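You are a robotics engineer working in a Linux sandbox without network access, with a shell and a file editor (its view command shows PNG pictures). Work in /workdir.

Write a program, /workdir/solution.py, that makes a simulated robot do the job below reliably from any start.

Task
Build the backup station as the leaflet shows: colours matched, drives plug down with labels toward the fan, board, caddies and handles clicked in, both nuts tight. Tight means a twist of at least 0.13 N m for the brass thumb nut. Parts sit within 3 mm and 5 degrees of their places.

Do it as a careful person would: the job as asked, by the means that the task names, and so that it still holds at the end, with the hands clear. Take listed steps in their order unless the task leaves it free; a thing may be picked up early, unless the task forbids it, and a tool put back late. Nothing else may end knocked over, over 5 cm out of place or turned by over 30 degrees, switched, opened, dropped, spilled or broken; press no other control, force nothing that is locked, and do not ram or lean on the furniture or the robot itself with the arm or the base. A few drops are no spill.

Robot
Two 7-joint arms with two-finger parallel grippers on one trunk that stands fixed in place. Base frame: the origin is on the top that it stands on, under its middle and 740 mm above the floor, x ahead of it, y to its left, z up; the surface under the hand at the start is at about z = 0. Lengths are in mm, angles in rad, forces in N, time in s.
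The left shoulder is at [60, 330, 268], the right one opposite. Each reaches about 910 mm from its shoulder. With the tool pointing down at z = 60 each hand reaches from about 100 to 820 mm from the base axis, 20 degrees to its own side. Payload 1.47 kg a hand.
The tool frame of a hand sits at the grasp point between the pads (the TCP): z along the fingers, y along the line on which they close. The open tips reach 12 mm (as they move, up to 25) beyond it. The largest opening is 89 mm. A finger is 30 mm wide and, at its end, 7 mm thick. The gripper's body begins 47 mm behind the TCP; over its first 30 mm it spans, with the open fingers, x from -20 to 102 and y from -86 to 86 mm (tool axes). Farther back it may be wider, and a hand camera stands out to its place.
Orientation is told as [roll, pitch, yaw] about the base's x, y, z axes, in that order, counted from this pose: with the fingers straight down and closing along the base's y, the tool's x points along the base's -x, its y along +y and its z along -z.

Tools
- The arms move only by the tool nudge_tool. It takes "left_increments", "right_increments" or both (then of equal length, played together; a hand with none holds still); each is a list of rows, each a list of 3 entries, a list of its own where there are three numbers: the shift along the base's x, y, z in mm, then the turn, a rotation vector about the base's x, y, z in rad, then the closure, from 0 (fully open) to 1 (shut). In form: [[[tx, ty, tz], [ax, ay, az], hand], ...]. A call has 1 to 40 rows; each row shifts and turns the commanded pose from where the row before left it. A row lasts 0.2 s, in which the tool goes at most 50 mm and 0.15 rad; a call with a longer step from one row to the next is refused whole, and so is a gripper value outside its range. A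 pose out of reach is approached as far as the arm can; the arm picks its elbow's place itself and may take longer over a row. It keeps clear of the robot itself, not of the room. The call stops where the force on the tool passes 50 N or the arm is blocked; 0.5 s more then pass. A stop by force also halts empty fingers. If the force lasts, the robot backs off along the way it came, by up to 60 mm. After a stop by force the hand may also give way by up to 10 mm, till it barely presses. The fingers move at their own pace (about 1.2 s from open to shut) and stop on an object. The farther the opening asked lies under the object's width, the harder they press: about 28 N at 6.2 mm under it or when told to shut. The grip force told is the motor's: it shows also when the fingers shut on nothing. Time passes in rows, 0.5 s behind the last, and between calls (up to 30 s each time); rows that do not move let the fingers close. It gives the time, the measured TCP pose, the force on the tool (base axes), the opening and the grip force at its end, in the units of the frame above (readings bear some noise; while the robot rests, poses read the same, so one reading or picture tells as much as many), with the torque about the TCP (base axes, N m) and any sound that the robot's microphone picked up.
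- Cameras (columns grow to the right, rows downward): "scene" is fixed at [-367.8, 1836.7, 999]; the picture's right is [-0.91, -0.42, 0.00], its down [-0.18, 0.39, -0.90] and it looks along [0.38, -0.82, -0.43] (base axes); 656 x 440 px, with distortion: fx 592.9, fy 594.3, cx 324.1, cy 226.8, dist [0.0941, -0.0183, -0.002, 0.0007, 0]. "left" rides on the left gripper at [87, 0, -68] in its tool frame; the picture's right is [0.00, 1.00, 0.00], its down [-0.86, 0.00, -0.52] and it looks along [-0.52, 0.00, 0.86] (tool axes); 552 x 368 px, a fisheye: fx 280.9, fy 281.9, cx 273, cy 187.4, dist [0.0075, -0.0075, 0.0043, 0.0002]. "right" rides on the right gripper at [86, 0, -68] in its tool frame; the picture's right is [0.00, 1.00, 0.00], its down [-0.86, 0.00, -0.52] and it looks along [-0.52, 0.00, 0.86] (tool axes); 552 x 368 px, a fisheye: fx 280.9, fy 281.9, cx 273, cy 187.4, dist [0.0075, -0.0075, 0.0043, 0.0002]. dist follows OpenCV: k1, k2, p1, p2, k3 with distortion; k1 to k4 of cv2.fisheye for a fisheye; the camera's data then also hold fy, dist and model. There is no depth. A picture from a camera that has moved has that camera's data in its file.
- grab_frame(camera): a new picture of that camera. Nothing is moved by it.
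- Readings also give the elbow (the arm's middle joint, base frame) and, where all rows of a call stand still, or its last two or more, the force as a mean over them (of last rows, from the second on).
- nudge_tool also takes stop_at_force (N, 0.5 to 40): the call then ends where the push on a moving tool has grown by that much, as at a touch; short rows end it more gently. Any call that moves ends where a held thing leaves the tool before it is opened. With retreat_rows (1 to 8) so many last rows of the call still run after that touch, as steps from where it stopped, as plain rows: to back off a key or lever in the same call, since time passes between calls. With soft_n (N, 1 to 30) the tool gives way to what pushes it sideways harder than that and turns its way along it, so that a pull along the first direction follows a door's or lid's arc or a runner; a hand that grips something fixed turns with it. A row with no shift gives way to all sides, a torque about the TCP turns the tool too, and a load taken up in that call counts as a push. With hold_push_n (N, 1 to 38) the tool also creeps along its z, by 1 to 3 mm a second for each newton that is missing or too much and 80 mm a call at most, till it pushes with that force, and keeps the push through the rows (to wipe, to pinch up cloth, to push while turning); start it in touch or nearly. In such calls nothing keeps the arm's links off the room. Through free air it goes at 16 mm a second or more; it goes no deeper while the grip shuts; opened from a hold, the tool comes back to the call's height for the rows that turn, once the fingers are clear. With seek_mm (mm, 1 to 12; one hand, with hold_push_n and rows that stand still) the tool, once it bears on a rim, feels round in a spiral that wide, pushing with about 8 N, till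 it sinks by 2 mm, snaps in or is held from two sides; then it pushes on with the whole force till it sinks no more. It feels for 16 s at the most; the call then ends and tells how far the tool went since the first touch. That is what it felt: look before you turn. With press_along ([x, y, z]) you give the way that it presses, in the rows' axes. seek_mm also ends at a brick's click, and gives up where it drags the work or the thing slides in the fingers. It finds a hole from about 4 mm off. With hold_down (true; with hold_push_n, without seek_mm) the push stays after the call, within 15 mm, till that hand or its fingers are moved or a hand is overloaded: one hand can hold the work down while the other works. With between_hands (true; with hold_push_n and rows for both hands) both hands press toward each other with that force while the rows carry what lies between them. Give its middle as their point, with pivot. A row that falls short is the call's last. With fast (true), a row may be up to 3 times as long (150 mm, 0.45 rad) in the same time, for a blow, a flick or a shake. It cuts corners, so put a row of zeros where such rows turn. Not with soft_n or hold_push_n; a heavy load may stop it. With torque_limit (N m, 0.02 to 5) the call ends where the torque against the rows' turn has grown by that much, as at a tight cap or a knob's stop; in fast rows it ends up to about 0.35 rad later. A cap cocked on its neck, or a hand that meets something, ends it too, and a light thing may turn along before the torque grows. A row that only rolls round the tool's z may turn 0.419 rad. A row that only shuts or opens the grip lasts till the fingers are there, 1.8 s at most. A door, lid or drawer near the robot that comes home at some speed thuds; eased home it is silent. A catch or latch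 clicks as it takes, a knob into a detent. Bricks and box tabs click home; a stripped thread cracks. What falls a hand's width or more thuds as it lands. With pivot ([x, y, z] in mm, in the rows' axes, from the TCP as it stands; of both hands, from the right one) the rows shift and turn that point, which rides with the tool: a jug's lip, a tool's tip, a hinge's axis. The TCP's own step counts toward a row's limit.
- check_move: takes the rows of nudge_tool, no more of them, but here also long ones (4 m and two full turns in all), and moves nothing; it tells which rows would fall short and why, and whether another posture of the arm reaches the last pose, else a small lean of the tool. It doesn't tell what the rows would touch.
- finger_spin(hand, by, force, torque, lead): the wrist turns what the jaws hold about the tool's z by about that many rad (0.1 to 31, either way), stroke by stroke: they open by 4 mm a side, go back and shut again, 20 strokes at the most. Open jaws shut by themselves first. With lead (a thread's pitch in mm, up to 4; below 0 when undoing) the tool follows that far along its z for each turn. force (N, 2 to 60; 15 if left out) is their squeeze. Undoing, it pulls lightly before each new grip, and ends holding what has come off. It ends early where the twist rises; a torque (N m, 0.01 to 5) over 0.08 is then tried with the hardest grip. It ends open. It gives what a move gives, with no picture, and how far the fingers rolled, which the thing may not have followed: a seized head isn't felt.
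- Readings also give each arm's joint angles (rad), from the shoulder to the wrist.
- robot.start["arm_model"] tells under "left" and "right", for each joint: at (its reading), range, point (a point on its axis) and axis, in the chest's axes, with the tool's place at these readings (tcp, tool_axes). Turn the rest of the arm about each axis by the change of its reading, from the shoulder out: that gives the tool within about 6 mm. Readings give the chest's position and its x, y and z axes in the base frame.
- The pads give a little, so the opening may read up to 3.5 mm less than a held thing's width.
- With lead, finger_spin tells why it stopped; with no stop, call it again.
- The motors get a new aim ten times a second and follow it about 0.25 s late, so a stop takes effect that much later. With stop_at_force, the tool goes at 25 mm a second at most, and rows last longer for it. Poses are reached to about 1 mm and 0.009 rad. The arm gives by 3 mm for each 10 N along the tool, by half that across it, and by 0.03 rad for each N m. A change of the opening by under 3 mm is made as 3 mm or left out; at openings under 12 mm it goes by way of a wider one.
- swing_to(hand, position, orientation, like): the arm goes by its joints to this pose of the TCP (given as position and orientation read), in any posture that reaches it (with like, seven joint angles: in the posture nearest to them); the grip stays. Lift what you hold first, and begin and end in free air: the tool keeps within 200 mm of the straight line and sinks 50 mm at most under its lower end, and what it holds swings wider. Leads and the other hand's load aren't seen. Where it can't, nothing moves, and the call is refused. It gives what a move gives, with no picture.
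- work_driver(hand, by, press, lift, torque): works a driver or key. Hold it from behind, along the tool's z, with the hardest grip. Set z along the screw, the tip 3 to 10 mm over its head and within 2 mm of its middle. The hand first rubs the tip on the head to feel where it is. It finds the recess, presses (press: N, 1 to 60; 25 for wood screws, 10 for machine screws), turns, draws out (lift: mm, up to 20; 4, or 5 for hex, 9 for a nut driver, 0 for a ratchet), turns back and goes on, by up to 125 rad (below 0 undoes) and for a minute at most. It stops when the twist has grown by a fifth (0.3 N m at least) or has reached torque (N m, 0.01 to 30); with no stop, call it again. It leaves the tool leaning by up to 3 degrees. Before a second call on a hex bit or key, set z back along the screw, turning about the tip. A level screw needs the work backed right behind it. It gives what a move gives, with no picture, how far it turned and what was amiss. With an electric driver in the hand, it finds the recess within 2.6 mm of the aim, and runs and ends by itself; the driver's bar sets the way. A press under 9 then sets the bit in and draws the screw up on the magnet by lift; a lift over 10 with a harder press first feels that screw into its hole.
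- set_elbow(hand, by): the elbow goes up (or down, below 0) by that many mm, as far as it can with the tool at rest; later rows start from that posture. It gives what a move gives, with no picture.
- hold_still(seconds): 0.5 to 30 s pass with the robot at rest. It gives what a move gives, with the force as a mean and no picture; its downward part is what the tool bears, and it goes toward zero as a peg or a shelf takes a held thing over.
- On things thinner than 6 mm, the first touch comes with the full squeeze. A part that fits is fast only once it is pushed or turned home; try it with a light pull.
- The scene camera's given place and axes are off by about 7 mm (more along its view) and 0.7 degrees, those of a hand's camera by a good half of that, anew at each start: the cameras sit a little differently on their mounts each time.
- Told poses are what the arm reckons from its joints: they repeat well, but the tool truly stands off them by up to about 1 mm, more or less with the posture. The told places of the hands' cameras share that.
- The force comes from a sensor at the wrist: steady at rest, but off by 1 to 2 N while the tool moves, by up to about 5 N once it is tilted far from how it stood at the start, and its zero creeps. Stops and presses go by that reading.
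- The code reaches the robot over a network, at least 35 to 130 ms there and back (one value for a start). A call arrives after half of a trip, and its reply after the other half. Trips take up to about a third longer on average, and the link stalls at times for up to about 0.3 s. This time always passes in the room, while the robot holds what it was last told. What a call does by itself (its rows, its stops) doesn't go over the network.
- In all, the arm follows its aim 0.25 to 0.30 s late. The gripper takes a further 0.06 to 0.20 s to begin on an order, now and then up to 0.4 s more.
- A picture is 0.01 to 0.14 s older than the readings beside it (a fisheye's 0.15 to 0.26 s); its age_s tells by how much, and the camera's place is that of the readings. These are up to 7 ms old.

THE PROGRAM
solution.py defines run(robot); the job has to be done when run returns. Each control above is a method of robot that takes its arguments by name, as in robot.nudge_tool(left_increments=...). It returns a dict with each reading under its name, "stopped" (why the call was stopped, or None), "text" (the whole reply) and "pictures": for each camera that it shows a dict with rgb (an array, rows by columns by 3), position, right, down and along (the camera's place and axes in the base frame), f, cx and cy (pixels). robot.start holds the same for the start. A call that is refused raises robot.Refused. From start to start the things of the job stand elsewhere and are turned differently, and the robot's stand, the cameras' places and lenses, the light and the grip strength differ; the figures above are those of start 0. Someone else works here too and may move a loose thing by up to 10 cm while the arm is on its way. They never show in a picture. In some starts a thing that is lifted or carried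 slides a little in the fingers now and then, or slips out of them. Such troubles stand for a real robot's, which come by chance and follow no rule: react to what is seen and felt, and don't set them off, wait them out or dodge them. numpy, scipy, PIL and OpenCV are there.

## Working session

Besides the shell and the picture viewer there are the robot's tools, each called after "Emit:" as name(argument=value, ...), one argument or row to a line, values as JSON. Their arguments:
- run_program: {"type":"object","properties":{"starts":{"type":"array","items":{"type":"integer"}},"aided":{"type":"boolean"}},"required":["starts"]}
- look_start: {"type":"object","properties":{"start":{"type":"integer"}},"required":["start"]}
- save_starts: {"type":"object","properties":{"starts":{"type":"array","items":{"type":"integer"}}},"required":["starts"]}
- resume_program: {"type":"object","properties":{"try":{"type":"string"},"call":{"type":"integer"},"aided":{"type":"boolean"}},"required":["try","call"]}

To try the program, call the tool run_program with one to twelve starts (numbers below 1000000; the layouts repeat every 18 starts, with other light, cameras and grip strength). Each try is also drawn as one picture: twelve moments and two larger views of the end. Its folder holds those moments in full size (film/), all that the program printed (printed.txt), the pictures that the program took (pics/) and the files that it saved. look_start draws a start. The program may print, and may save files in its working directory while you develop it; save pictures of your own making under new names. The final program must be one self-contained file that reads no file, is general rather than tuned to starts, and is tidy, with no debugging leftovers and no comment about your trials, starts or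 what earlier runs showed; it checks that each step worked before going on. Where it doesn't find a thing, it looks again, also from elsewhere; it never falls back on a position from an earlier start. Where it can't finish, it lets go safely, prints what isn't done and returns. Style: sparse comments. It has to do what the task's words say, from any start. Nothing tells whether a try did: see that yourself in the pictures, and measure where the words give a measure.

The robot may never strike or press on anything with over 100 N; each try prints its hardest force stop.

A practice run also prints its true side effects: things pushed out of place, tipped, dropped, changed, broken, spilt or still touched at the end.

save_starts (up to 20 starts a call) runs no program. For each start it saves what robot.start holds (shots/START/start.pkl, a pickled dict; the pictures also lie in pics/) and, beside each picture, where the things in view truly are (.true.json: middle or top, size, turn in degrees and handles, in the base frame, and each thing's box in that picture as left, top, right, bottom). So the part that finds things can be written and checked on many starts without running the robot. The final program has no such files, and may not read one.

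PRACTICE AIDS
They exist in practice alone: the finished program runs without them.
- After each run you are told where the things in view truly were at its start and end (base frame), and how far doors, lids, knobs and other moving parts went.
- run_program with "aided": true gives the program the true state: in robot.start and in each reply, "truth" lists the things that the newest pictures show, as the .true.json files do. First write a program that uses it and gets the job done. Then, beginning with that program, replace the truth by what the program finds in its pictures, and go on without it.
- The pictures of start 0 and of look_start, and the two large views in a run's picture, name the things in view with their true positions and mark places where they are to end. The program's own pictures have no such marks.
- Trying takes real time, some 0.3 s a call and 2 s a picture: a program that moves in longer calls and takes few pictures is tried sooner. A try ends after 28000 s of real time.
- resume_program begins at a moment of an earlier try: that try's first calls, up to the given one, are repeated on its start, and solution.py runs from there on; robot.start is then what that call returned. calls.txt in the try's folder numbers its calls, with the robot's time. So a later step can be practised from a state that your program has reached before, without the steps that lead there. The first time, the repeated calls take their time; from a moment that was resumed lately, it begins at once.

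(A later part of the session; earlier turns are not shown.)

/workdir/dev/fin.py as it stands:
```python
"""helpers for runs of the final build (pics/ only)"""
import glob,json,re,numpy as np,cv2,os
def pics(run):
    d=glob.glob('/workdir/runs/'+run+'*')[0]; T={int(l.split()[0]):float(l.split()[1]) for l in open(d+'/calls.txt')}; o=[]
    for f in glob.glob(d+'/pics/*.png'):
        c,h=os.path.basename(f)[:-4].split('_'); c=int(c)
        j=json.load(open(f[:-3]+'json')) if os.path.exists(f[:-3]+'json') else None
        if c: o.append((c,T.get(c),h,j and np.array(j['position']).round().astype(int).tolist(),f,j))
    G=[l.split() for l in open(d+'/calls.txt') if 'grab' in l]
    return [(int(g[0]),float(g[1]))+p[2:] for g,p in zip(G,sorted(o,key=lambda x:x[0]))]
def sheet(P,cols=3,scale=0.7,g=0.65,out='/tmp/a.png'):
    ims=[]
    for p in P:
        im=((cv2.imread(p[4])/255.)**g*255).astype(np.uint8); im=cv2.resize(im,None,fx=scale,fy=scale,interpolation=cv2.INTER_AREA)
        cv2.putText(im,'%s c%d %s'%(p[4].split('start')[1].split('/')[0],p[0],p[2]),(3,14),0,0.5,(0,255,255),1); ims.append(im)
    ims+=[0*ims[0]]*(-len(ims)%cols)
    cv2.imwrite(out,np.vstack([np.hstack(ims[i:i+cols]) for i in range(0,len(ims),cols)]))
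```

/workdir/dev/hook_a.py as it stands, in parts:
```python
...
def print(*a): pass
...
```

```bash
cd /workdir/dev && cat > t.py <<'EOF'
from fin import *
P=[p for p in pics('030_start214') if p[0]>845]
print(len(P)); print([(p[0],int(p[1]),p[2][0],p[3]) for p in P[:75]])
sheet(P[:30],cols=5,scale=0.55)
sheet(P[30:60],cols=5,scale=0.55,out='/tmp/b.png')
EOF
./py t.py; grep -v '#D$' src/g_bench.py
```

```text
222
[(847, 1300, 'r', [468, -164, 261]), (850, 1304, 'r', [475, -143, 151]), (862, 1318, 'l', [349, 195, 405]), (866, 1323, 'l', [350, -84, 404]), (876, 1354, 'r', [320, 61, 243]), (880, 1359, 'r', [320, 60, 242]), (883, 1363, 'r', [321, 60, 132]), (890, 1376, 'r', [326, 62, 249]), (893, 1378, 'r', [327, 63, 244]), (896, 1380, 'r', [326, 63, 242]), (925, 1575, 'l', [539, 305, 241]), (928, 1578, 'l', [602, 289, 418]), (932, 1581, 'l', [474, 336, 242]), (935, 1584, 'l', [504, 330, 419]), (938, 1589, 'l', [674, 13, 425]), (941, 1591, 'l', [463, 13, 419]), (944, 1594, 'l', [293, 13, 419]), (947, 1597, 'l', [293, 230, 419]), (950, 1600, 'l', [462, 230, 419]), (953, 1603, 'l', [672, 231, 425]), (956, 1605, 'l', [673, 449, 425]), (959, 1608, 'l', [462, 448, 419]), (962, 1611, 'l', [293, 449, 419]), (965, 1614, 'r', [673, -123, 426]), (968, 1617, 'r', [462, -203, 420]), (974, 1627, 'r', [292, -164, 420]), (981, 1638, 'r', [291, -421, 420]), (984, 1641, 'r', [462, -421, 421]), (987, 1651, 'l', [552, 101, 419]), (990, 1654, 'l', [349, 101, 405]), (993, 1657, 'l', [349, 274, 405]), (996, 1661, 'l', [552, 275, 419]), (999, 1663, 'l', [552, 449, 419]), (1002, 1666, 'l', [348, 449, 405]), (1005, 1670, 'r', [552, -74, 420]), (1008, 1673, 'r', [349, -73, 406]), (1011, 1677, 'r', [348, -246, 406]), (1014, 1680, 'r', [552, -247, 420]), (1017, 1682, 'r', [552, -421, 420]), (1020,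 1685, 'r', [349, -420, 406]), (1025, 1703, 'l', [673, 14, 425]), (1028, 1706, 'l', [463, 13, 419]), (1031, 1709, 'l', [293, 13, 419]), (1034, 1712, 'l', [293, 231, 419]), (1037, 1714, 'l', [464, 231, 419]), (1040, 1718, 'l', [674, 231, 425]), (1043, 1721, 'l', [674, 447, 424]), (1046, 1724, 'l', [463, 448, 419]), (1049, 1728, 'l', [293, 449, 419]), (1052, 1731, 'r', [672, -123, 426]), (1055, 1735, 'r', [462, -203, 420]), (1060, 1743, 'r', [291, -163, 420]), (1067, 1755, 'r', [292, -420, 420]), (1070, 1758, 'r', [461, -422, 420]), (1073, 1768, 'l', [553, 100, 419]), (1076, 1770, 'l', [349, 100, 405]), (1079, 1773, 'l', [350, 275, 404]), (1082, 1776, 'l', [554, 275, 419]), (1085, 1779, 'l', [553, 447, 419]), (1088, 1782, 'l', [350, 449, 405]), (1091, 1786, 'r', [551, -72, 420]), (1094, 1789, 'r', [349, -72, 407]), (1097, 1792, 'r', [349, -247, 406]), (1100, 1795, 'r', [552, -246, 420]), (1103, 1797, 'r', [551, -421, 420]), (1106, 1801, 'r', [349, -420, 406]), (1111, 1820, 'l', [673, 14, 425]), (1114, 1824, 'l', [462, 13, 419]), (1117, 1827, 'l', [293, 13, 419]), (1120, 1829, 'l', [293, 231, 419]), (1123, 1832, 'l', [463, 231, 419]), (1126, 1835, 'l', [673, 231, 425]), (1129, 1837, 'l', [674, 449, 425]), (1132, 1840, 'l', [462, 449, 419]), (1135, 1843, 'l', [293, 449, 419])]
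# ---------------------------------------------------------------- looking round

def lowest_tip(tool, opening):
    return tool[2, 3] + tool[2, 2] * tip_reach(opening) - abs(tool[2, :2]) @ (15, opening / 2 + 7)


def above(tool, opening, tips=CLEAR):
    """The tool drawn back along its fingers till their tips are at a height."""
    return tool @ shift(z=(tips - lowest_tip(tool, opening)) / tool[2, 2])


class Bench:
    """Looks for the parts and keeps track of the housing."""

    def __init__(self, rig):
        self.rig, self.views, self.emptied, self.standing, self.racks = rig, [], [], [], []
        self.housing, self.shape, self.filled, self.astray, self.bare = None, HOUSING, 0, False, None
        for hand in HANDS:
            picture = rig.robot.start["pictures"][hand]
            rig.mount[hand] = mount_from_fingers(rig.view(hand, picture))
            self.views.append(rig.view(hand, picture))
        rig.obstacles.update(find_walls(self.views))
        rig.find_parking()

    def peer(self, poses, hands=HANDS):
        """A view from whichever of the poses is easiest to take, in a list that is empty if there is none."""
        options = [(self.rig.plan(hand, [pose])[0] + apart(pose, self.rig.tool(hand))[0] / 500, hand, pose)
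                   for hand in hands for pose in poses]
        for cost, hand, pose in sorted(options, key=lambda option: option[0])[:2]:
            if cost < np.inf:
                self.rig.rise(hand)
                try:
                    self.rig.reach(hand, [pose])
                except NoWay:
                    continue
                return [self.rig.look(hand)]
        return []

    def survey(self, sweep=0):
        end = -750
        if "side wall" in self.rig.obstacles:
            wall, half = self.rig.obstacles["side wall"]
            face = wall @ shift(x=-half[0] - 150)
            end = max(end, face[1, 3] + (face[0, 3] - 400) * face[0, 0] / face[1, 0])
        columns = np.linspace(end, 450, int((450 - end) / 300) + 2 + sweep)
        rows = ((490, 0.3), (270, 0.1)) if sweep % 2 == 0 else ((620, 0.4), (400, 0.3), (230, 0.3))
        seen = []
        for hand, own in (("left", columns[columns > -60]), ("right", columns[columns <= -60][::-1])):
            for k, y in enumerate(own):
                for x, pitch in rows[::(-1) ** k]:
                    for inward in (0, 40, 80):
                        views = self.peer([shift(x, y + inward, 330) @ turn(z=PI) @ turn(y=pitch) @ TOOL_DOWN], [hand])
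                        if views:
                            seen += views
                            break
        self.views, self.emptied = seen or self.views, []

    def find_housing(self):
        for sweep in range(3):
            self.survey(sweep)
            for merit, pose in sightings(self.views, CASE, count=4)[:1]:
                if merit > 0.35:
                    self.place_housing(max((pose, pose @ turn(z=PI)), key=lambda way: marks_shown(self.views, way)))
                    self.rig.obstacles.update(find_leaflet(self.views, pose))
                    return
        raise Trouble("the housing was not found")

    def place_housing(self, pose):
        self.housing = pose = shift(*pose[:2, 3]) @ turn(z=heading(pose))
        self.rig.obstacles["housing"] = block(pose, -112, 112, -45, 45, 0, self.shape.boxes[0, 2, 1])
        long, wide = (35, 7) if self.shape is CLOSED else (86, 39)
        self.rig.obstacles["contents"] = block(pose, -long, long, -wide, wide, 0, self.filled)
        for side in (-1, 1):
            self.rig.obstacles[f"stud {side}"] = block(pose @ shift(side * STUD), -4, 4, -4, 4, RIM, RIM + 35)

    def fill_housing(self, height):
        self.filled, self.shape = height, CLOSED if height > RIM + 30 else HOUSING
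        self.place_housing(self.housing)

    def map_racks(self):
        """Notes where the bench is bare, and the parts that stand in the racks."""
        self.bare = BENCH.at(0)[bare_table(self.views)[0]]
        for kind in (BOARD, FILTER, FAN, DRIVE, *CADDIES.values()):
            found = self.candidates(kind, self.views, weakest=0.4)
            row = [pose for pose in found if abs((inv(found[0]) @ pose)[[1, 1], [0, 3]] / (0.15, 12)).max() < 1]
            for pose in row[:5 if kind is DRIVE else 1]:
                if all(apart(pose, known)[0] > 15 for _, known in self.standing):
                    self.add_rack(footprint(kind, pose))
                    self.standing.append((kind, pose))

    def add_rack(self, spot):
        self.rig.obstacles[f"rack {len(self.racks)}"] = block(spot, *RACK.boxes.ravel())
        self.racks.append(spot)
        self.standing = [(kind, pose) for kind, pose in self.standing if apart(pose, spot)[0] > 16]

    def neighbours(self, grow):
        return [block(pose, *np.c_[kind.low - grow, kind.high + grow].ravel()) for kind, pose in self.standing]

    @contextlib.contextmanager
    def minding_neighbours(self, margin):
        """Makes obstacles of the parts that stand in the racks."""
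        blocks = dict(enumerate(self.neighbours(margin)))
        self.rig.obstacles.update(blocks)
        try:
            yield
        finally:
            for name in blocks:
                del self.rig.obstacles[name]

    def seek_fallen(self, kind, near):
        """Looks from all sides for a tall part that was lost above a pose."""
        racks = [block(spot, -40, 40, -65, 65, 0, RACK_TOP) for spot in self.racks]
        others = self.neighbours(1) + [self.rig.obstacles["housing"]]
        blockers = [(other.shape, pose) for other, pose in self.standing] + [(RACK, spot) for spot in self.racks]
        blockers = [(HOUSING, self.housing)] + [blocker for blocker in blockers if apart(blocker[1], near)[0] < 250]
        spot, views, tried = near, [], []
        for hand in HANDS:
            self.rig.grip(hand, 88)
        for k, enough in enumerate((0.58, 0.52, 0.48, 0.46)):
            for yaw in (np.arange(4) + k / 2) * PI / 2:
                views += self.peer([spot @ turn(z=yaw + off) @ shift(-40, 0, 255) @ TOOL_DOWN for off in (-0.4, 0, 0.4)])
            if len(views) > 1:
                layers = [novelty(view, kind, self.bare, racks, others) for view in views[-7:]]
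                middle, share = find_fallen(views[-7:], layers, kind, spot, blockers, self.rig.dice)
                pose = right_way_round(views[-7:], kind, middle, near)
                if share > enough and apart(spot, footprint(kind, pose))[0] < 60:
                    return pose
                tried.append(spot)
                spot = footprint(kind, pose) if share > 0.45 else most_changed(views[-7:], layers, tried)
        raise Trouble("it fell and was not found")

    def calibrate(self, hand):
        poses = [self.housing @ turn(z=k * PI / 2) @ shift(15, 0, 230 - k % 2 * 40) @ TOOL_DOWN for k in range(4)]
        poses.sort(key=lambda pose: heading(pose))
        views = [view for pose in poses for view in self.peer([pose], [hand])]
        if len(views) >= 2:
            mount, housing, share = mount_from_housing(views, self.housing)
            if share > 0.55:
                self.rig.mount[hand] = mount
                self.place_housing(housing)
                for view in self.views:
                    view.pose = view.tool @ self.rig.mount[view.hand]

    def follow_housing(self, view, blockers=()):
        """Measures the housing anew in a close view."""
        for scale in (1, 3, 8):
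            shifts, yaws = span(5 * scale, scale ** 0.5), span(0.03 * scale, 0.01 * scale ** 0.5)
            pose, share = locate([view], self.shape, self.housing, lattice(shifts, shifts, [0], [0], [0], yaws),
                                 (2, 2, 0.8, 0.002, 0.002, 0.01), blockers=blockers, keep=2)
            if share > (0.28 if self.shape is CLOSED else 0.42):
                return self.place_housing(pose)
        self.astray = True
        raise Trouble("the housing is not where it was")

    def seek_housing(self, hands):
        """Looks from high above whether the housing has been moved."""
        views, spread = self.overview(self.housing, hands), (3, 3, 0.5, 0.002, 0.002, 0.03)
        steps = lattice(span(110, 4), span(110, 4), [0], [0], [0], span(0.21, 0.05))
        pose, share = locate(views, self.shape, self.housing, steps, spread, 2.5, keep=12)
        if share > fit(views, self.shape, self.housing, spread)[1] + 0.12:
            self.place_housing(pose)
        self.astray = False

    def both_faces(self, kind, pose, hand):
        """Views of a standing part from either side, and its pose with x out of the label or heat sink."""
        spots = [shift(55, -10) @ turn(z=-PI / 2), shift(55, 10) @ turn(z=PI / 2), shift(-25) @ turn(z=PI)]
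        views = []
        for face in (pose, pose @ turn(z=PI)):
            poses = [above(face @ spot @ TOOL_DOWN, 0) for spot in spots]
            views += self.peer(poses[:2], [hand]) or self.peer(poses)
        if not views:
            raise Trouble("its faces cannot be seen")
        pose = settle(views, kind, footprint(kind, pose), 8)[0]
        marks = [face_match(view, kind, pose) for view in views]
        return views, pose if sum(marks) > 0 else pose @ turn(z=PI)

    def candidates(self, kind, views, plan=None, weakest=0.7):
        plan = plan or Plan((430, self.housing[1, 3]), (430, 530 if kind.rests is RACKED else 650), 3)
        found = [(merit, pose) for merit, pose in sightings(views, kind, plan) if merit > 0.2
                 and (abs((inv(self.housing) @ footprint(kind, pose))[:2, 3]) > (112, 45)).any()]
        if views is self.views:
            found = [(merit, pose) for merit, pose in found if merit > 0.45 * found[0][0]
                     and all(apart(pose, old)[0] > 20 for old in self.emptied)]
        return [pose for merit, pose in found if merit > weakest * found[0][0]]

    def overview(self, pose, hands):
        spot = shift(*pose[:2, 3], 330)
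        return self.peer([spot @ turn(z=yaw) @ turn(y=0.3) @ TOOL_DOWN for yaw in span(PI, PI / 4)], hands)

    def look_round(self, kind, pose, hand):
        """Where a fresh view from high above shows a thing that is not at its old place."""
        views = self.overview(pose, [hand])
        return self.candidates(kind, views, Plan(pose[:2, 3], (200, 200), 2.5))[:1] if views else []

    def free_spots(self, kind, hand):
        """Footprints on the bare bench between the arms, the roomiest first."""
        for y in (self.housing[1, 3] / 2 + 220, self.housing[1, 3] / 2 - 60):
            self.views += self.peer([shift(270, y, 330) @ turn(z=PI) @ turn(y=0.1) @ TOOL_DOWN], [hand])
        hits, seen = tint_share(self.views[-2:], "table", BENCH.at(0))
        taken = BENCH.morph((hits < 0.5) | (hits < 0.45 * seen), cv2.MORPH_OPEN, 9)
        room = cv2.distanceTransform(np.uint8(~taken), cv2.DIST_L2, 5) * BENCH.step
        spots = twists(lattice(range(200, 460, 20), range(-300, 320, 20), [0], [0], [0], span(PI, PI / 4)[1:]))
        spine = apply(spots, lattice(span(40 * (kind.rests is RACKED), 20), span(kind.high[1], kind.high[1] / 3), [0]))[..., :2]
        room = lookup(room, (spine - BENCH.xy[0, 0])[..., ::-1] / BENCH.step).min(1) - kind.patch[0] / 2
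        headroom = self.rig.gaps(spots[:, :3, 3] + (0, 0, RIM), 0, ("table", "things"))
        merit = np.minimum(room, 40) + np.minimum(headroom, 90) / 2 - norm(spots[:, :2, 3] - (330, 0)) / 20
        found = []
        for k in np.argsort(-merit):
            if room[k] > 12 and len(found) < 48 and all(np.greater(apart(spots[k], spot), (70, 0.5)).any() for spot in found):
                found.append(spots[k])
        return found
```

View /tmp/a.png

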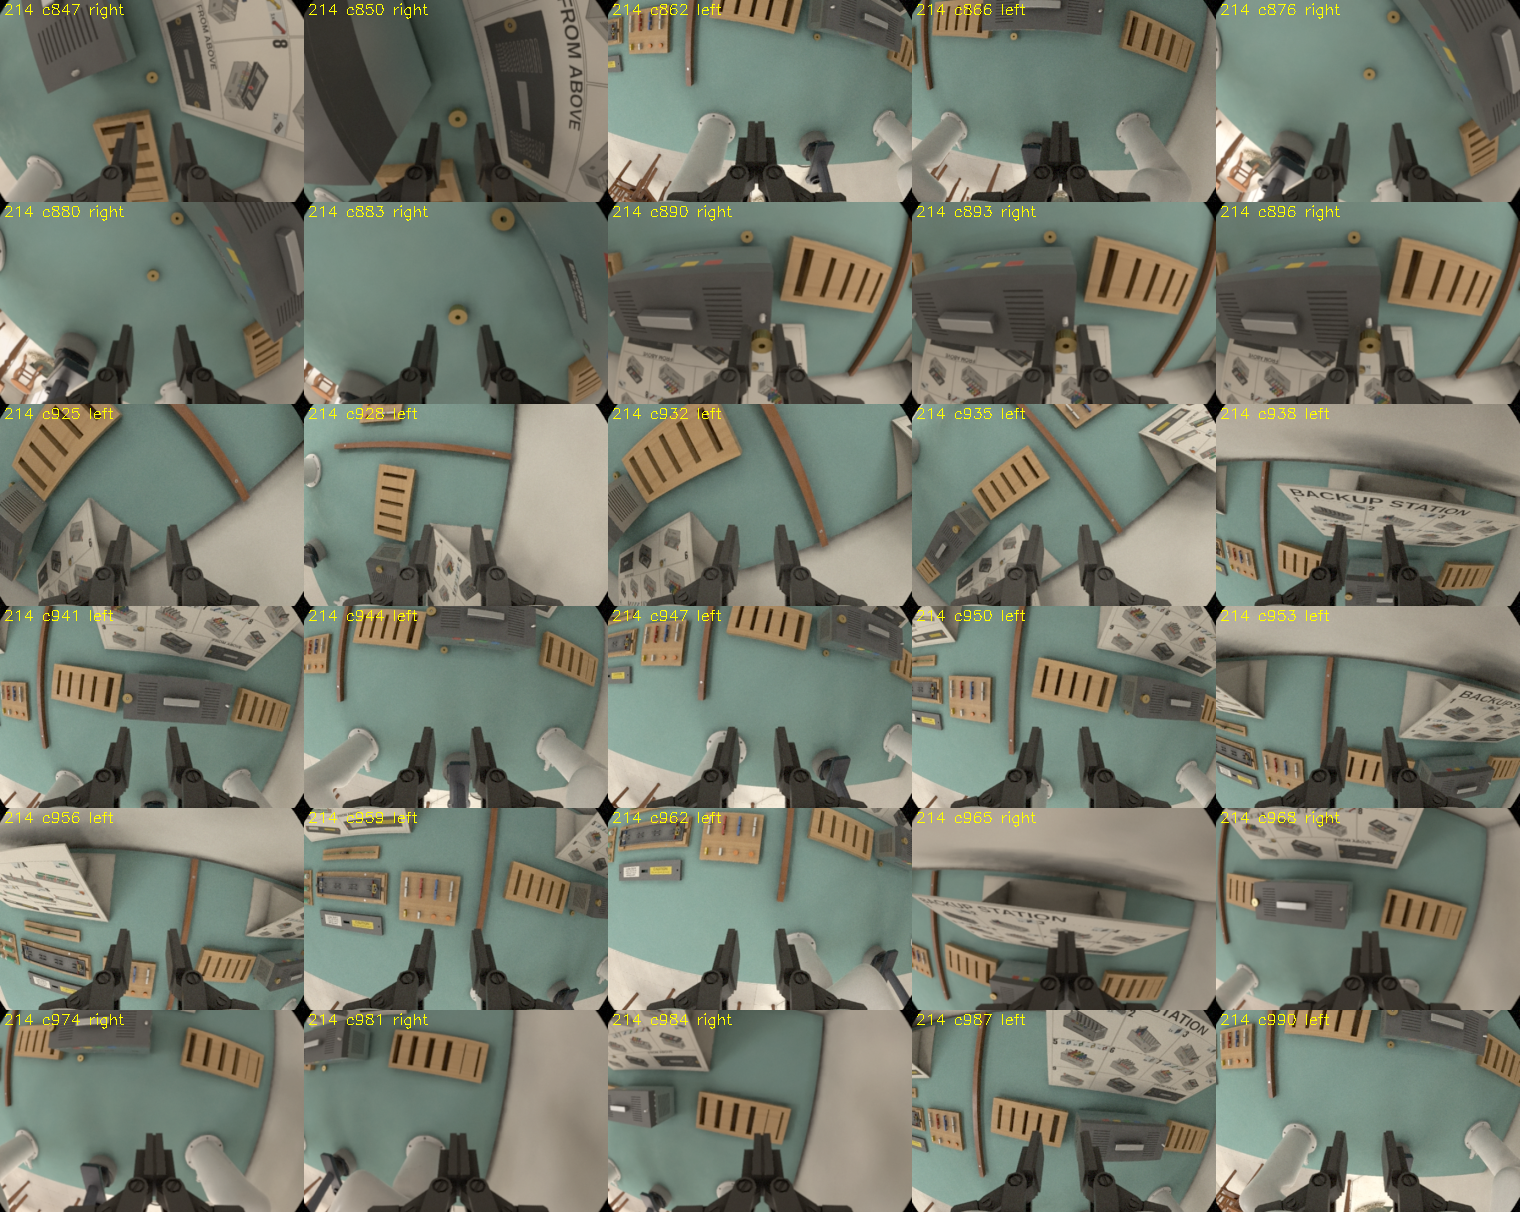

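View /tmp/b.png

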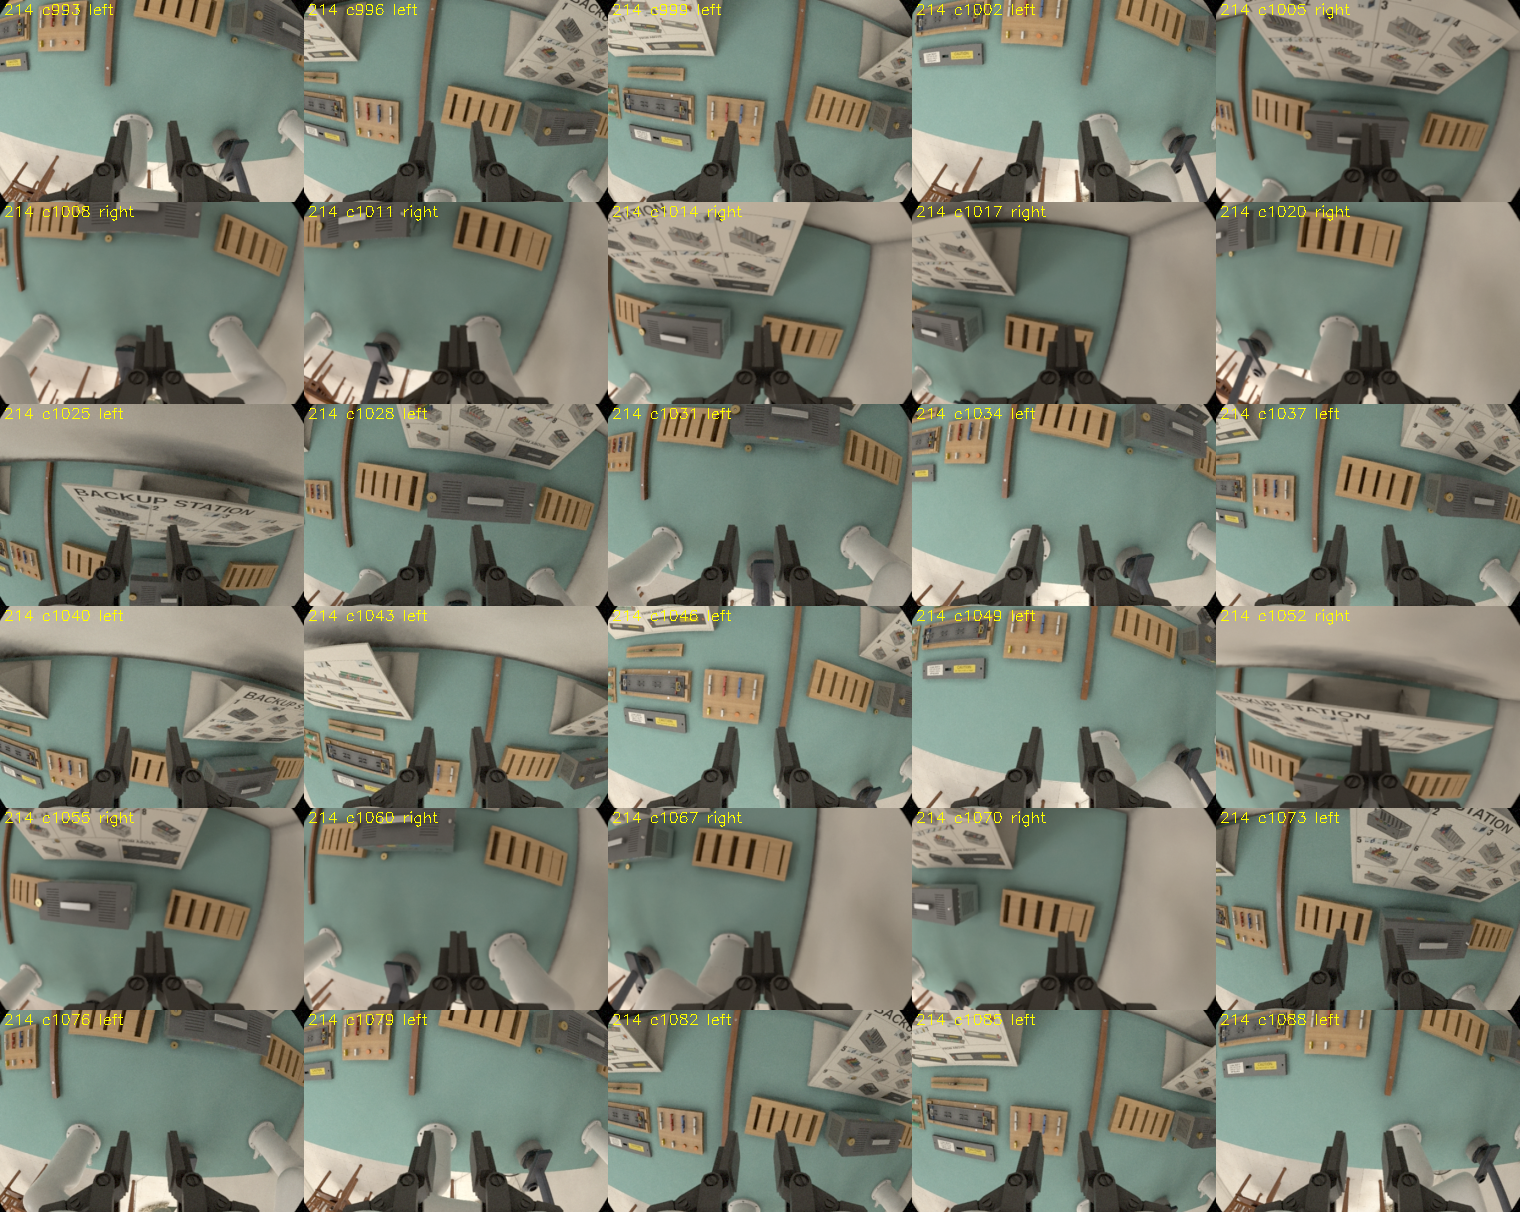

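```bash
cd /workdir/dev && cat state.py fake.py | head -150; grep -v '#D$' src/e_find.py | sed -n 1,175p
```

```text
from data import *
class Bot: pass
def job_at(run,k):
    """offline Job as it stood at the beginning of step k (arms parked)"""
    d=glob.glob('/workdir/runs/'+run)[0]; job=Job.__new__(Job); job.rig=r=Rig.__new__(Rig); job.bench=b=Bench.__new__(Bench)
    rd,vs,b.housing,b.emptied,c=pickle.load(open(d+'/state%d.pkl'%k,'rb'))[:5]; r.__dict__.update(rd)
    r.arms={h:Arm(rd['start'],h) for h in HANDS}; b.rig=r; job.held=None; job.missed=[]; b.shape=CLOSED if k>15 else HOUSING; b.views=[]; b.standing=[]; b.racks=[]; job.fell_at=None; job.last_seen={}; b.filled=141.5 if k>15 else 122 if k else 0; r.dice=np.random.default_rng(0)
    for x in vs: v=View.__new__(View); v.__dict__.update(x); v.rgb=v.rgb.astype(np.float32); v.free=v.free.astype(np.float32); v.hsv=cv2.cvtColor(v.rgb,cv2.COLOR_RGB2HSV); b.views.append(v)
    if len(pickle.load(open(d+'/state%d.pkl'%k,'rb')))>5: job=load_state(d+'/state%d.pkl'%k)[0]; r=job.rig
    r.last={}; r.berth=27
    for h in HANDS: setq(r,h,r.parking[h]); r.last[h+'_opening']=30
    return job
def setq(r,h,q):
    T=r.arms[h].tool(np.array(q,float)); r.last[h+'_joint angles']=q; r.last[h+'_position']=T[:3,3]; r.last[h+'_orientation']=Rotation.from_matrix((T@TOOL_DOWN)[:3,:3]).as_euler('xyz')
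exec(open('hook_log.py').read().split('def note')[0])
sol.note=lambda *a:print(*map(fmt,a))
def why(r,tool,opening,skip=('table','things')):
    b=hand_balls(opening); c=apply(tool,b[:,:3]); o={}
    for k in r.obstacles:
        if k not in skip:
            g=r.gaps(c,b[:,3],[x for x in r.obstacles if x!=k])
            if g.min()<3: o[k]=(round(g.min(),1),b[g.argmin()].round())
    return o
exec(open('hook_a.py').read().split('def run')[0])
import lib,pickle,time,copy
from sol import *
class Fake:
    class Refused(Exception): pass
    def __init__(s,i):
        s.start=pickle.load(open(f'/workdir/shots/{i}/start.pkl','rb')); s.st=dict(s.start); s.st['stopped']=None; s.arms={h:Arm(s.start,h) for h in HANDS}; s.n=0
    def setq(s,h,q):
        T=s.arms[h].tool(np.array(q)); s.st=dict(s.st); s.st[h+'_joint angles']=list(q); s.st[h+'_position']=T[:3,3].tolist(); s.st[h+'_orientation']=lib.eul(T[:3,:3]).tolist(); return s.st
    def swing_to(s,hand,position,orientation,like): s.n+=1; return s.setq(hand,like)
    def nudge_tool(s,**k):
        h=[h for h in HANDS if h+"_increments" in k][0]; q=np.array([s.st[h+"_joint angles"]])
        for t,r,c in k[h+"_increments"]:
            T=s.arms[h].tool(q[0]); p=T[:3,3]+t; T=turn(*r)@T; T[:3,3]=p; q=s.arms[h].follow(q,T)
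        s.setq(h,q[0]); s.st[h+"_opening"]=88.9*(1-c); return s.st
    def hold_still(s,seconds): return s.st
    def grab_frame(s,camera): return s.start
# ---------------------------------------------------------------- finding things

BENCH = Plan((430, -150), (560, 1000), 3)


def block(pose, u0, u1, v0, v1, z0, z1):
    """An obstacle: the pose of a box's middle and its half sizes."""
    return pose @ shift((u0 + u1) / 2, (v0 + v1) / 2, (z0 + z1) / 2), np.abs([u1 - u0, v1 - v0, z1 - z0]) / 2


def footprint(kind, pose):
    """The spot on the bench under a thing, with y along its width."""
    middle = apply(pose, [kind.middle])[0]
    return shift(*middle[:2]) @ turn(z=np.arctan2(-pose[0, 1], pose[1, 1]))


def bare_table(views):
    hits, seen = tint_share(views, "table", BENCH.at(0))
    return BENCH.morph(hits > 0.5, cv2.MORPH_OPEN, 12), seen > 0.9


def find_walls(views):
    """The straight ends of the table top to the right and ahead, taken to be walls."""
    bare, seen = bare_table(views)
    bare = BENCH.morph(bare, cv2.MORPH_OPEN, 33)
    rim = BENCH.xy[bare & BENCH.morph(seen & ~bare, cv2.MORPH_DILATE, 9)]
    walls = {}
    for name, around in (("side wall", -PI / 2), ("front wall", 0)):
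        angles = around + span(0.6, 0.005)
        depth = rim @ [np.cos(angles), np.sin(angles)]
        end = np.percentile(depth, 99.7, axis=0)
        support = np.clip(1 - abs(end - 3 - depth) / 8, 0, 1).sum(0)
        best = support.argmax()
        if support[best] * BENCH.step > 60:
            walls[name] = block(turn(z=angles[best]), end[best], end[best] + 600, -2000, 2000, -100, 2000)
    return walls


MOUNT_DOUBT = (2.5, 2.5, 6, 0.008, 0.008, 0.008)
ARM_DOUBT = (0.4, 0.4, 0.4, 0.0015, 0.0015, 0.0015)


def finger_view(view):
    whole = copy.copy(view)
    whole.free = np.pad(np.ones_like(view.free)[3:-3, 3:-3], 3)
    return whole


def mount_from_fingers(view):
    """Where the camera sits on its hand, told from the outline of the open fingers."""
    mount = inv(view.tool) @ view.pose
    fingers = finger_shape(view.opening).moved(inv(mount))
    steps = lattice(span(9, 1), span(9, 1), span(18, 1.5), [0], [0], [0])
    return mount @ inv(locate([finger_view(view)], fingers, view.pose, steps, MOUNT_DOUBT, 3)[0]) @ view.pose


def mount_from_housing(views, housing):
    """The camera's mount and the housing's pose, from views of the housing all round."""
    fingers, wholes = finger_shape(views[0].opening), [finger_view(view) for view in views]

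    def scene(numbers):
        terms, undo = [], inv(twist(numbers[:6]))
        for view, whole, error in zip(views, wholes, numbers[12:].reshape(-1, 6)):
            seeming = view.pose @ undo @ inv(view.pose) @ view.tool
            terms += [(whole, fingers, seeming, ()),
                      (view, HOUSING, seeming @ twist(error) @ inv(view.tool) @ housing @ twist(numbers[6:12]), ())]
        return terms

    spread = np.r_[MOUNT_DOUBT, 3, 3, 0.15, 0.001, 0.001, 0.02, np.tile(ARM_DOUBT, len(views))]
    numbers, share = adjust(scene, spread, (7, 5, 4, 3, 2, 1.5, 1.5))
    return inv(views[0].tool) @ views[0].pose @ twist(numbers[:6]), housing @ twist(numbers[6:12]), share


def peaks(plan, layer, ground, size, count, margin=8):
    """The poses where a patch of this size stands out most in a layer, with its ground showing round it."""
    grid = Plan((0, 0), [norm(size) / 2 + margin] * 2, plan.step).xy
    best, turned = np.full(layer.shape, -1.0), np.zeros(layer.shape)
    for angle in np.arange(0, PI, 8 / size[1]) if size[1] > size[0] else [0]:
        out = (abs(grid @ turn(z=angle)[:2, :2]) - size / 2).max(-1)
        inner, outer = np.clip(0.5 - out / plan.step, 0, 1), (out > 1.5) & (out < margin + 1.5)
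        inner, outer = inner / inner.sum(), outer / outer.sum()
        score = cv2.filter2D(layer, -1, inner - 0.8 * outer) * np.minimum(1.4 * cv2.filter2D(ground, -1, outer), 1)
        turned[score > best], best = angle, np.maximum(score, best)
    found = []
    for _ in range(count):
        at = np.unravel_index(best.argmax(), best.shape)
        found.append((shift(*plan.xy[at]) @ turn(z=turned[at]), best[at]))
        best[(abs((plan.xy - plan.xy[at]) @ found[-1][0][:2, :2]) < (0.7 * size + 8)).all(-1)] = -1
    return found


def tinted(views, kind, pose):
    """The share of a thing's bulk that shows its tint."""
    hits, seen = tint_share(views, kind.tint, apply(pose, np.vstack([cells(*box.T, 6) for box in kind.shape.boxes])))
    return hits.sum() / max(seen.sum(), 1)


def settle(views, kind, spot, doubt=6.0, rests=None, sway=None):
    """The pose in which a thing near a spot on the bench best matches the views, and how well it does."""
    fits, sway = [], sway or doubt / kind.patch[1] * (kind.patch[1] > kind.patch[0])
    steps = lattice(span(doubt, 1), span(doubt, 1), [0], [0], [0], np.unique(np.linspace(-1.5, 1.5, 9) * sway))
    for rest in rests or kind.rests:
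        shape, play = (NUT_ON_SIDE, 0.15) if kind is NUT and not upright(rest) else (kind.shape, sway + 1e-4)
        pose, share = locate(views, shape.moved(rest), spot, steps, (3, 3, 0.2, 0.002, 0.002, play),
                             blockers=[(RACK, spot)] * (kind.rests is RACKED))
        fits.append((pose @ rest, share))
    return max(fits, key=lambda found: found[1] + (kind.tint in BAYS) * min(tinted(views, kind, found[0]), 0.8) / 2)


def examine(views, kind, pose):
    """A thing's pose, and whether it is there: all views tell how it lies, the last one where exactly."""
    rests, doubt, sway = kind.rests, 8, None
    if len(views) > 1:
        pose, doubt = settle(views, kind, footprint(kind, pose), 8)[0], 2
        sway = 0.002 if kind.rests is RACKED else None
        rests = [min(rests, key=lambda rest: apart(footprint(kind, pose) @ rest, pose)[1])]
    elif kind is NUT:
        pose = next((found for merit, found in sightings(views, NUT, Plan(pose[:2, 3], (42, 42), 1.5), 1) if merit > 0.3), pose)
    pose, share = settle(views[-1:], kind, footprint(kind, pose), doubt, rests, sway)
    colour = tinted(views[-1:], kind, pose)
    plain = colour > (0.78 if kind.tint in BAYS else 0.95)
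    return pose, share > (0.27 if plain else 0.42) and colour >= {NUT: 0.6, DRIVE: 0}.get(kind, 0.35)


def crowding(views, tool, opening):
    """The share of the fingers' way down that no view shows to be free."""
    sides = np.outer((-1, 1), opening / 2 + np.array([1, 5, 9])).ravel()
    points = apply(tool, lattice(span(17, 3.4), sides, tip_reach(opening) - np.array([0, 10, 20])))
    hits, seen = tint_share(views, "table", points)
    return np.mean(np.logical_and(hits < 0.3, seen > 0.5))


def sightings(views, kind, plan=BENCH, count=8):
    """Merit and pose of each place where the views show a thing of this kind, the likeliest first."""
    hits, seen = tint_share(views, kind.tint, plan.at(kind.patch[2]))
    if kind.rests is RACKED:
        ground = tint_share(views, "wood", plan.at(RACK_TOP))[0]
    else:
        ground = tint_share(views, "table", plan.at(0))[0]
        seen = 0.3 * seen + 0.7 * (hits + tint_share(views, "table", plan.at(kind.patch[2]))[0])
    found = []
    for spot, contrast in peaks(plan, hits / np.maximum(seen, 1), np.minimum(ground, 1), kind.patch[:2], count):
        top = apply(spot, [(0, 0, kind.patch[2])])
        points = apply(spot, lattice(span(kind.patch[0] / 2, 3), span(kind.patch[1] / 2, 3), kind.patch[2:]))
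        near = sorted((view for view in views if lookup(view.mask(kind.tint), view.project(points)).mean() > 0.35),
                      key=lambda view: norm(view.eye - top[0]))
        if contrast > 0.15 and near:
            pose, share = settle(near[:3], kind, spot, 6 + kind.patch[0] / 12)
            found.append((share * contrast ** 0.5, pose))
    return sorted(found, key=lambda sighting: -sighting[0])


def paint(mask, view, blocks, value):
    for pose, half in blocks:
        for middle in cells(-half, half, 45):
            corners = apply(pose, middle + lattice(*[(-1, 1)] * 3) * half / (half // 22.5 + 1))
            cv2.fillConvexPoly(mask, cv2.convexHull(np.rint(view.project(corners)).astype(np.int32)), value)


def novelty(view, kind, bare, racks, others):
    """Above 0 where a view shows the kind's colour in place of bare bench or rack, below 0 where it shows these."""
    was_bare = np.zeros(view.free.shape, np.uint8)
    column, row = np.clip(np.rint(view.project(bare)), 0, np.array(was_bare.shape[::-1]) - 1).astype(int).T
    was_bare[row, column] = 1
    was_bare = cv2.erode(cv2.dilate(was_bare, np.ones((5, 5))), np.ones((9, 9)))
    paint(was_bare, view, racks, 1)
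    paint(was_bare, view, others, 0)
    ground = np.maximum(view.mask("table"), view.mask("wood"))
    if kind.tint in BAYS:
        own = view.mask(kind.tint) * (1 + was_bare) / 2
    else:
        own = np.maximum(view.free * (view.hsv[..., 1] < 0.25), view.mask("blue") * (kind is BOARD)) * (1 - ground) * was_bare
    slope = norm(np.dstack([cv2.Sobel(view.rgb, -1, *order) for order in ((0, 1), (1, 0))])) / (0.16 + 0.6 * norm(view.rgb))
    edge = cv2.GaussianBlur(np.tanh(slope), (0, 0), 1)
    return cv2.dilate(own, np.ones((3, 3))) * (0.5 + edge) - 1.5 * cv2.erode(ground, np.ones((3, 3)))
```

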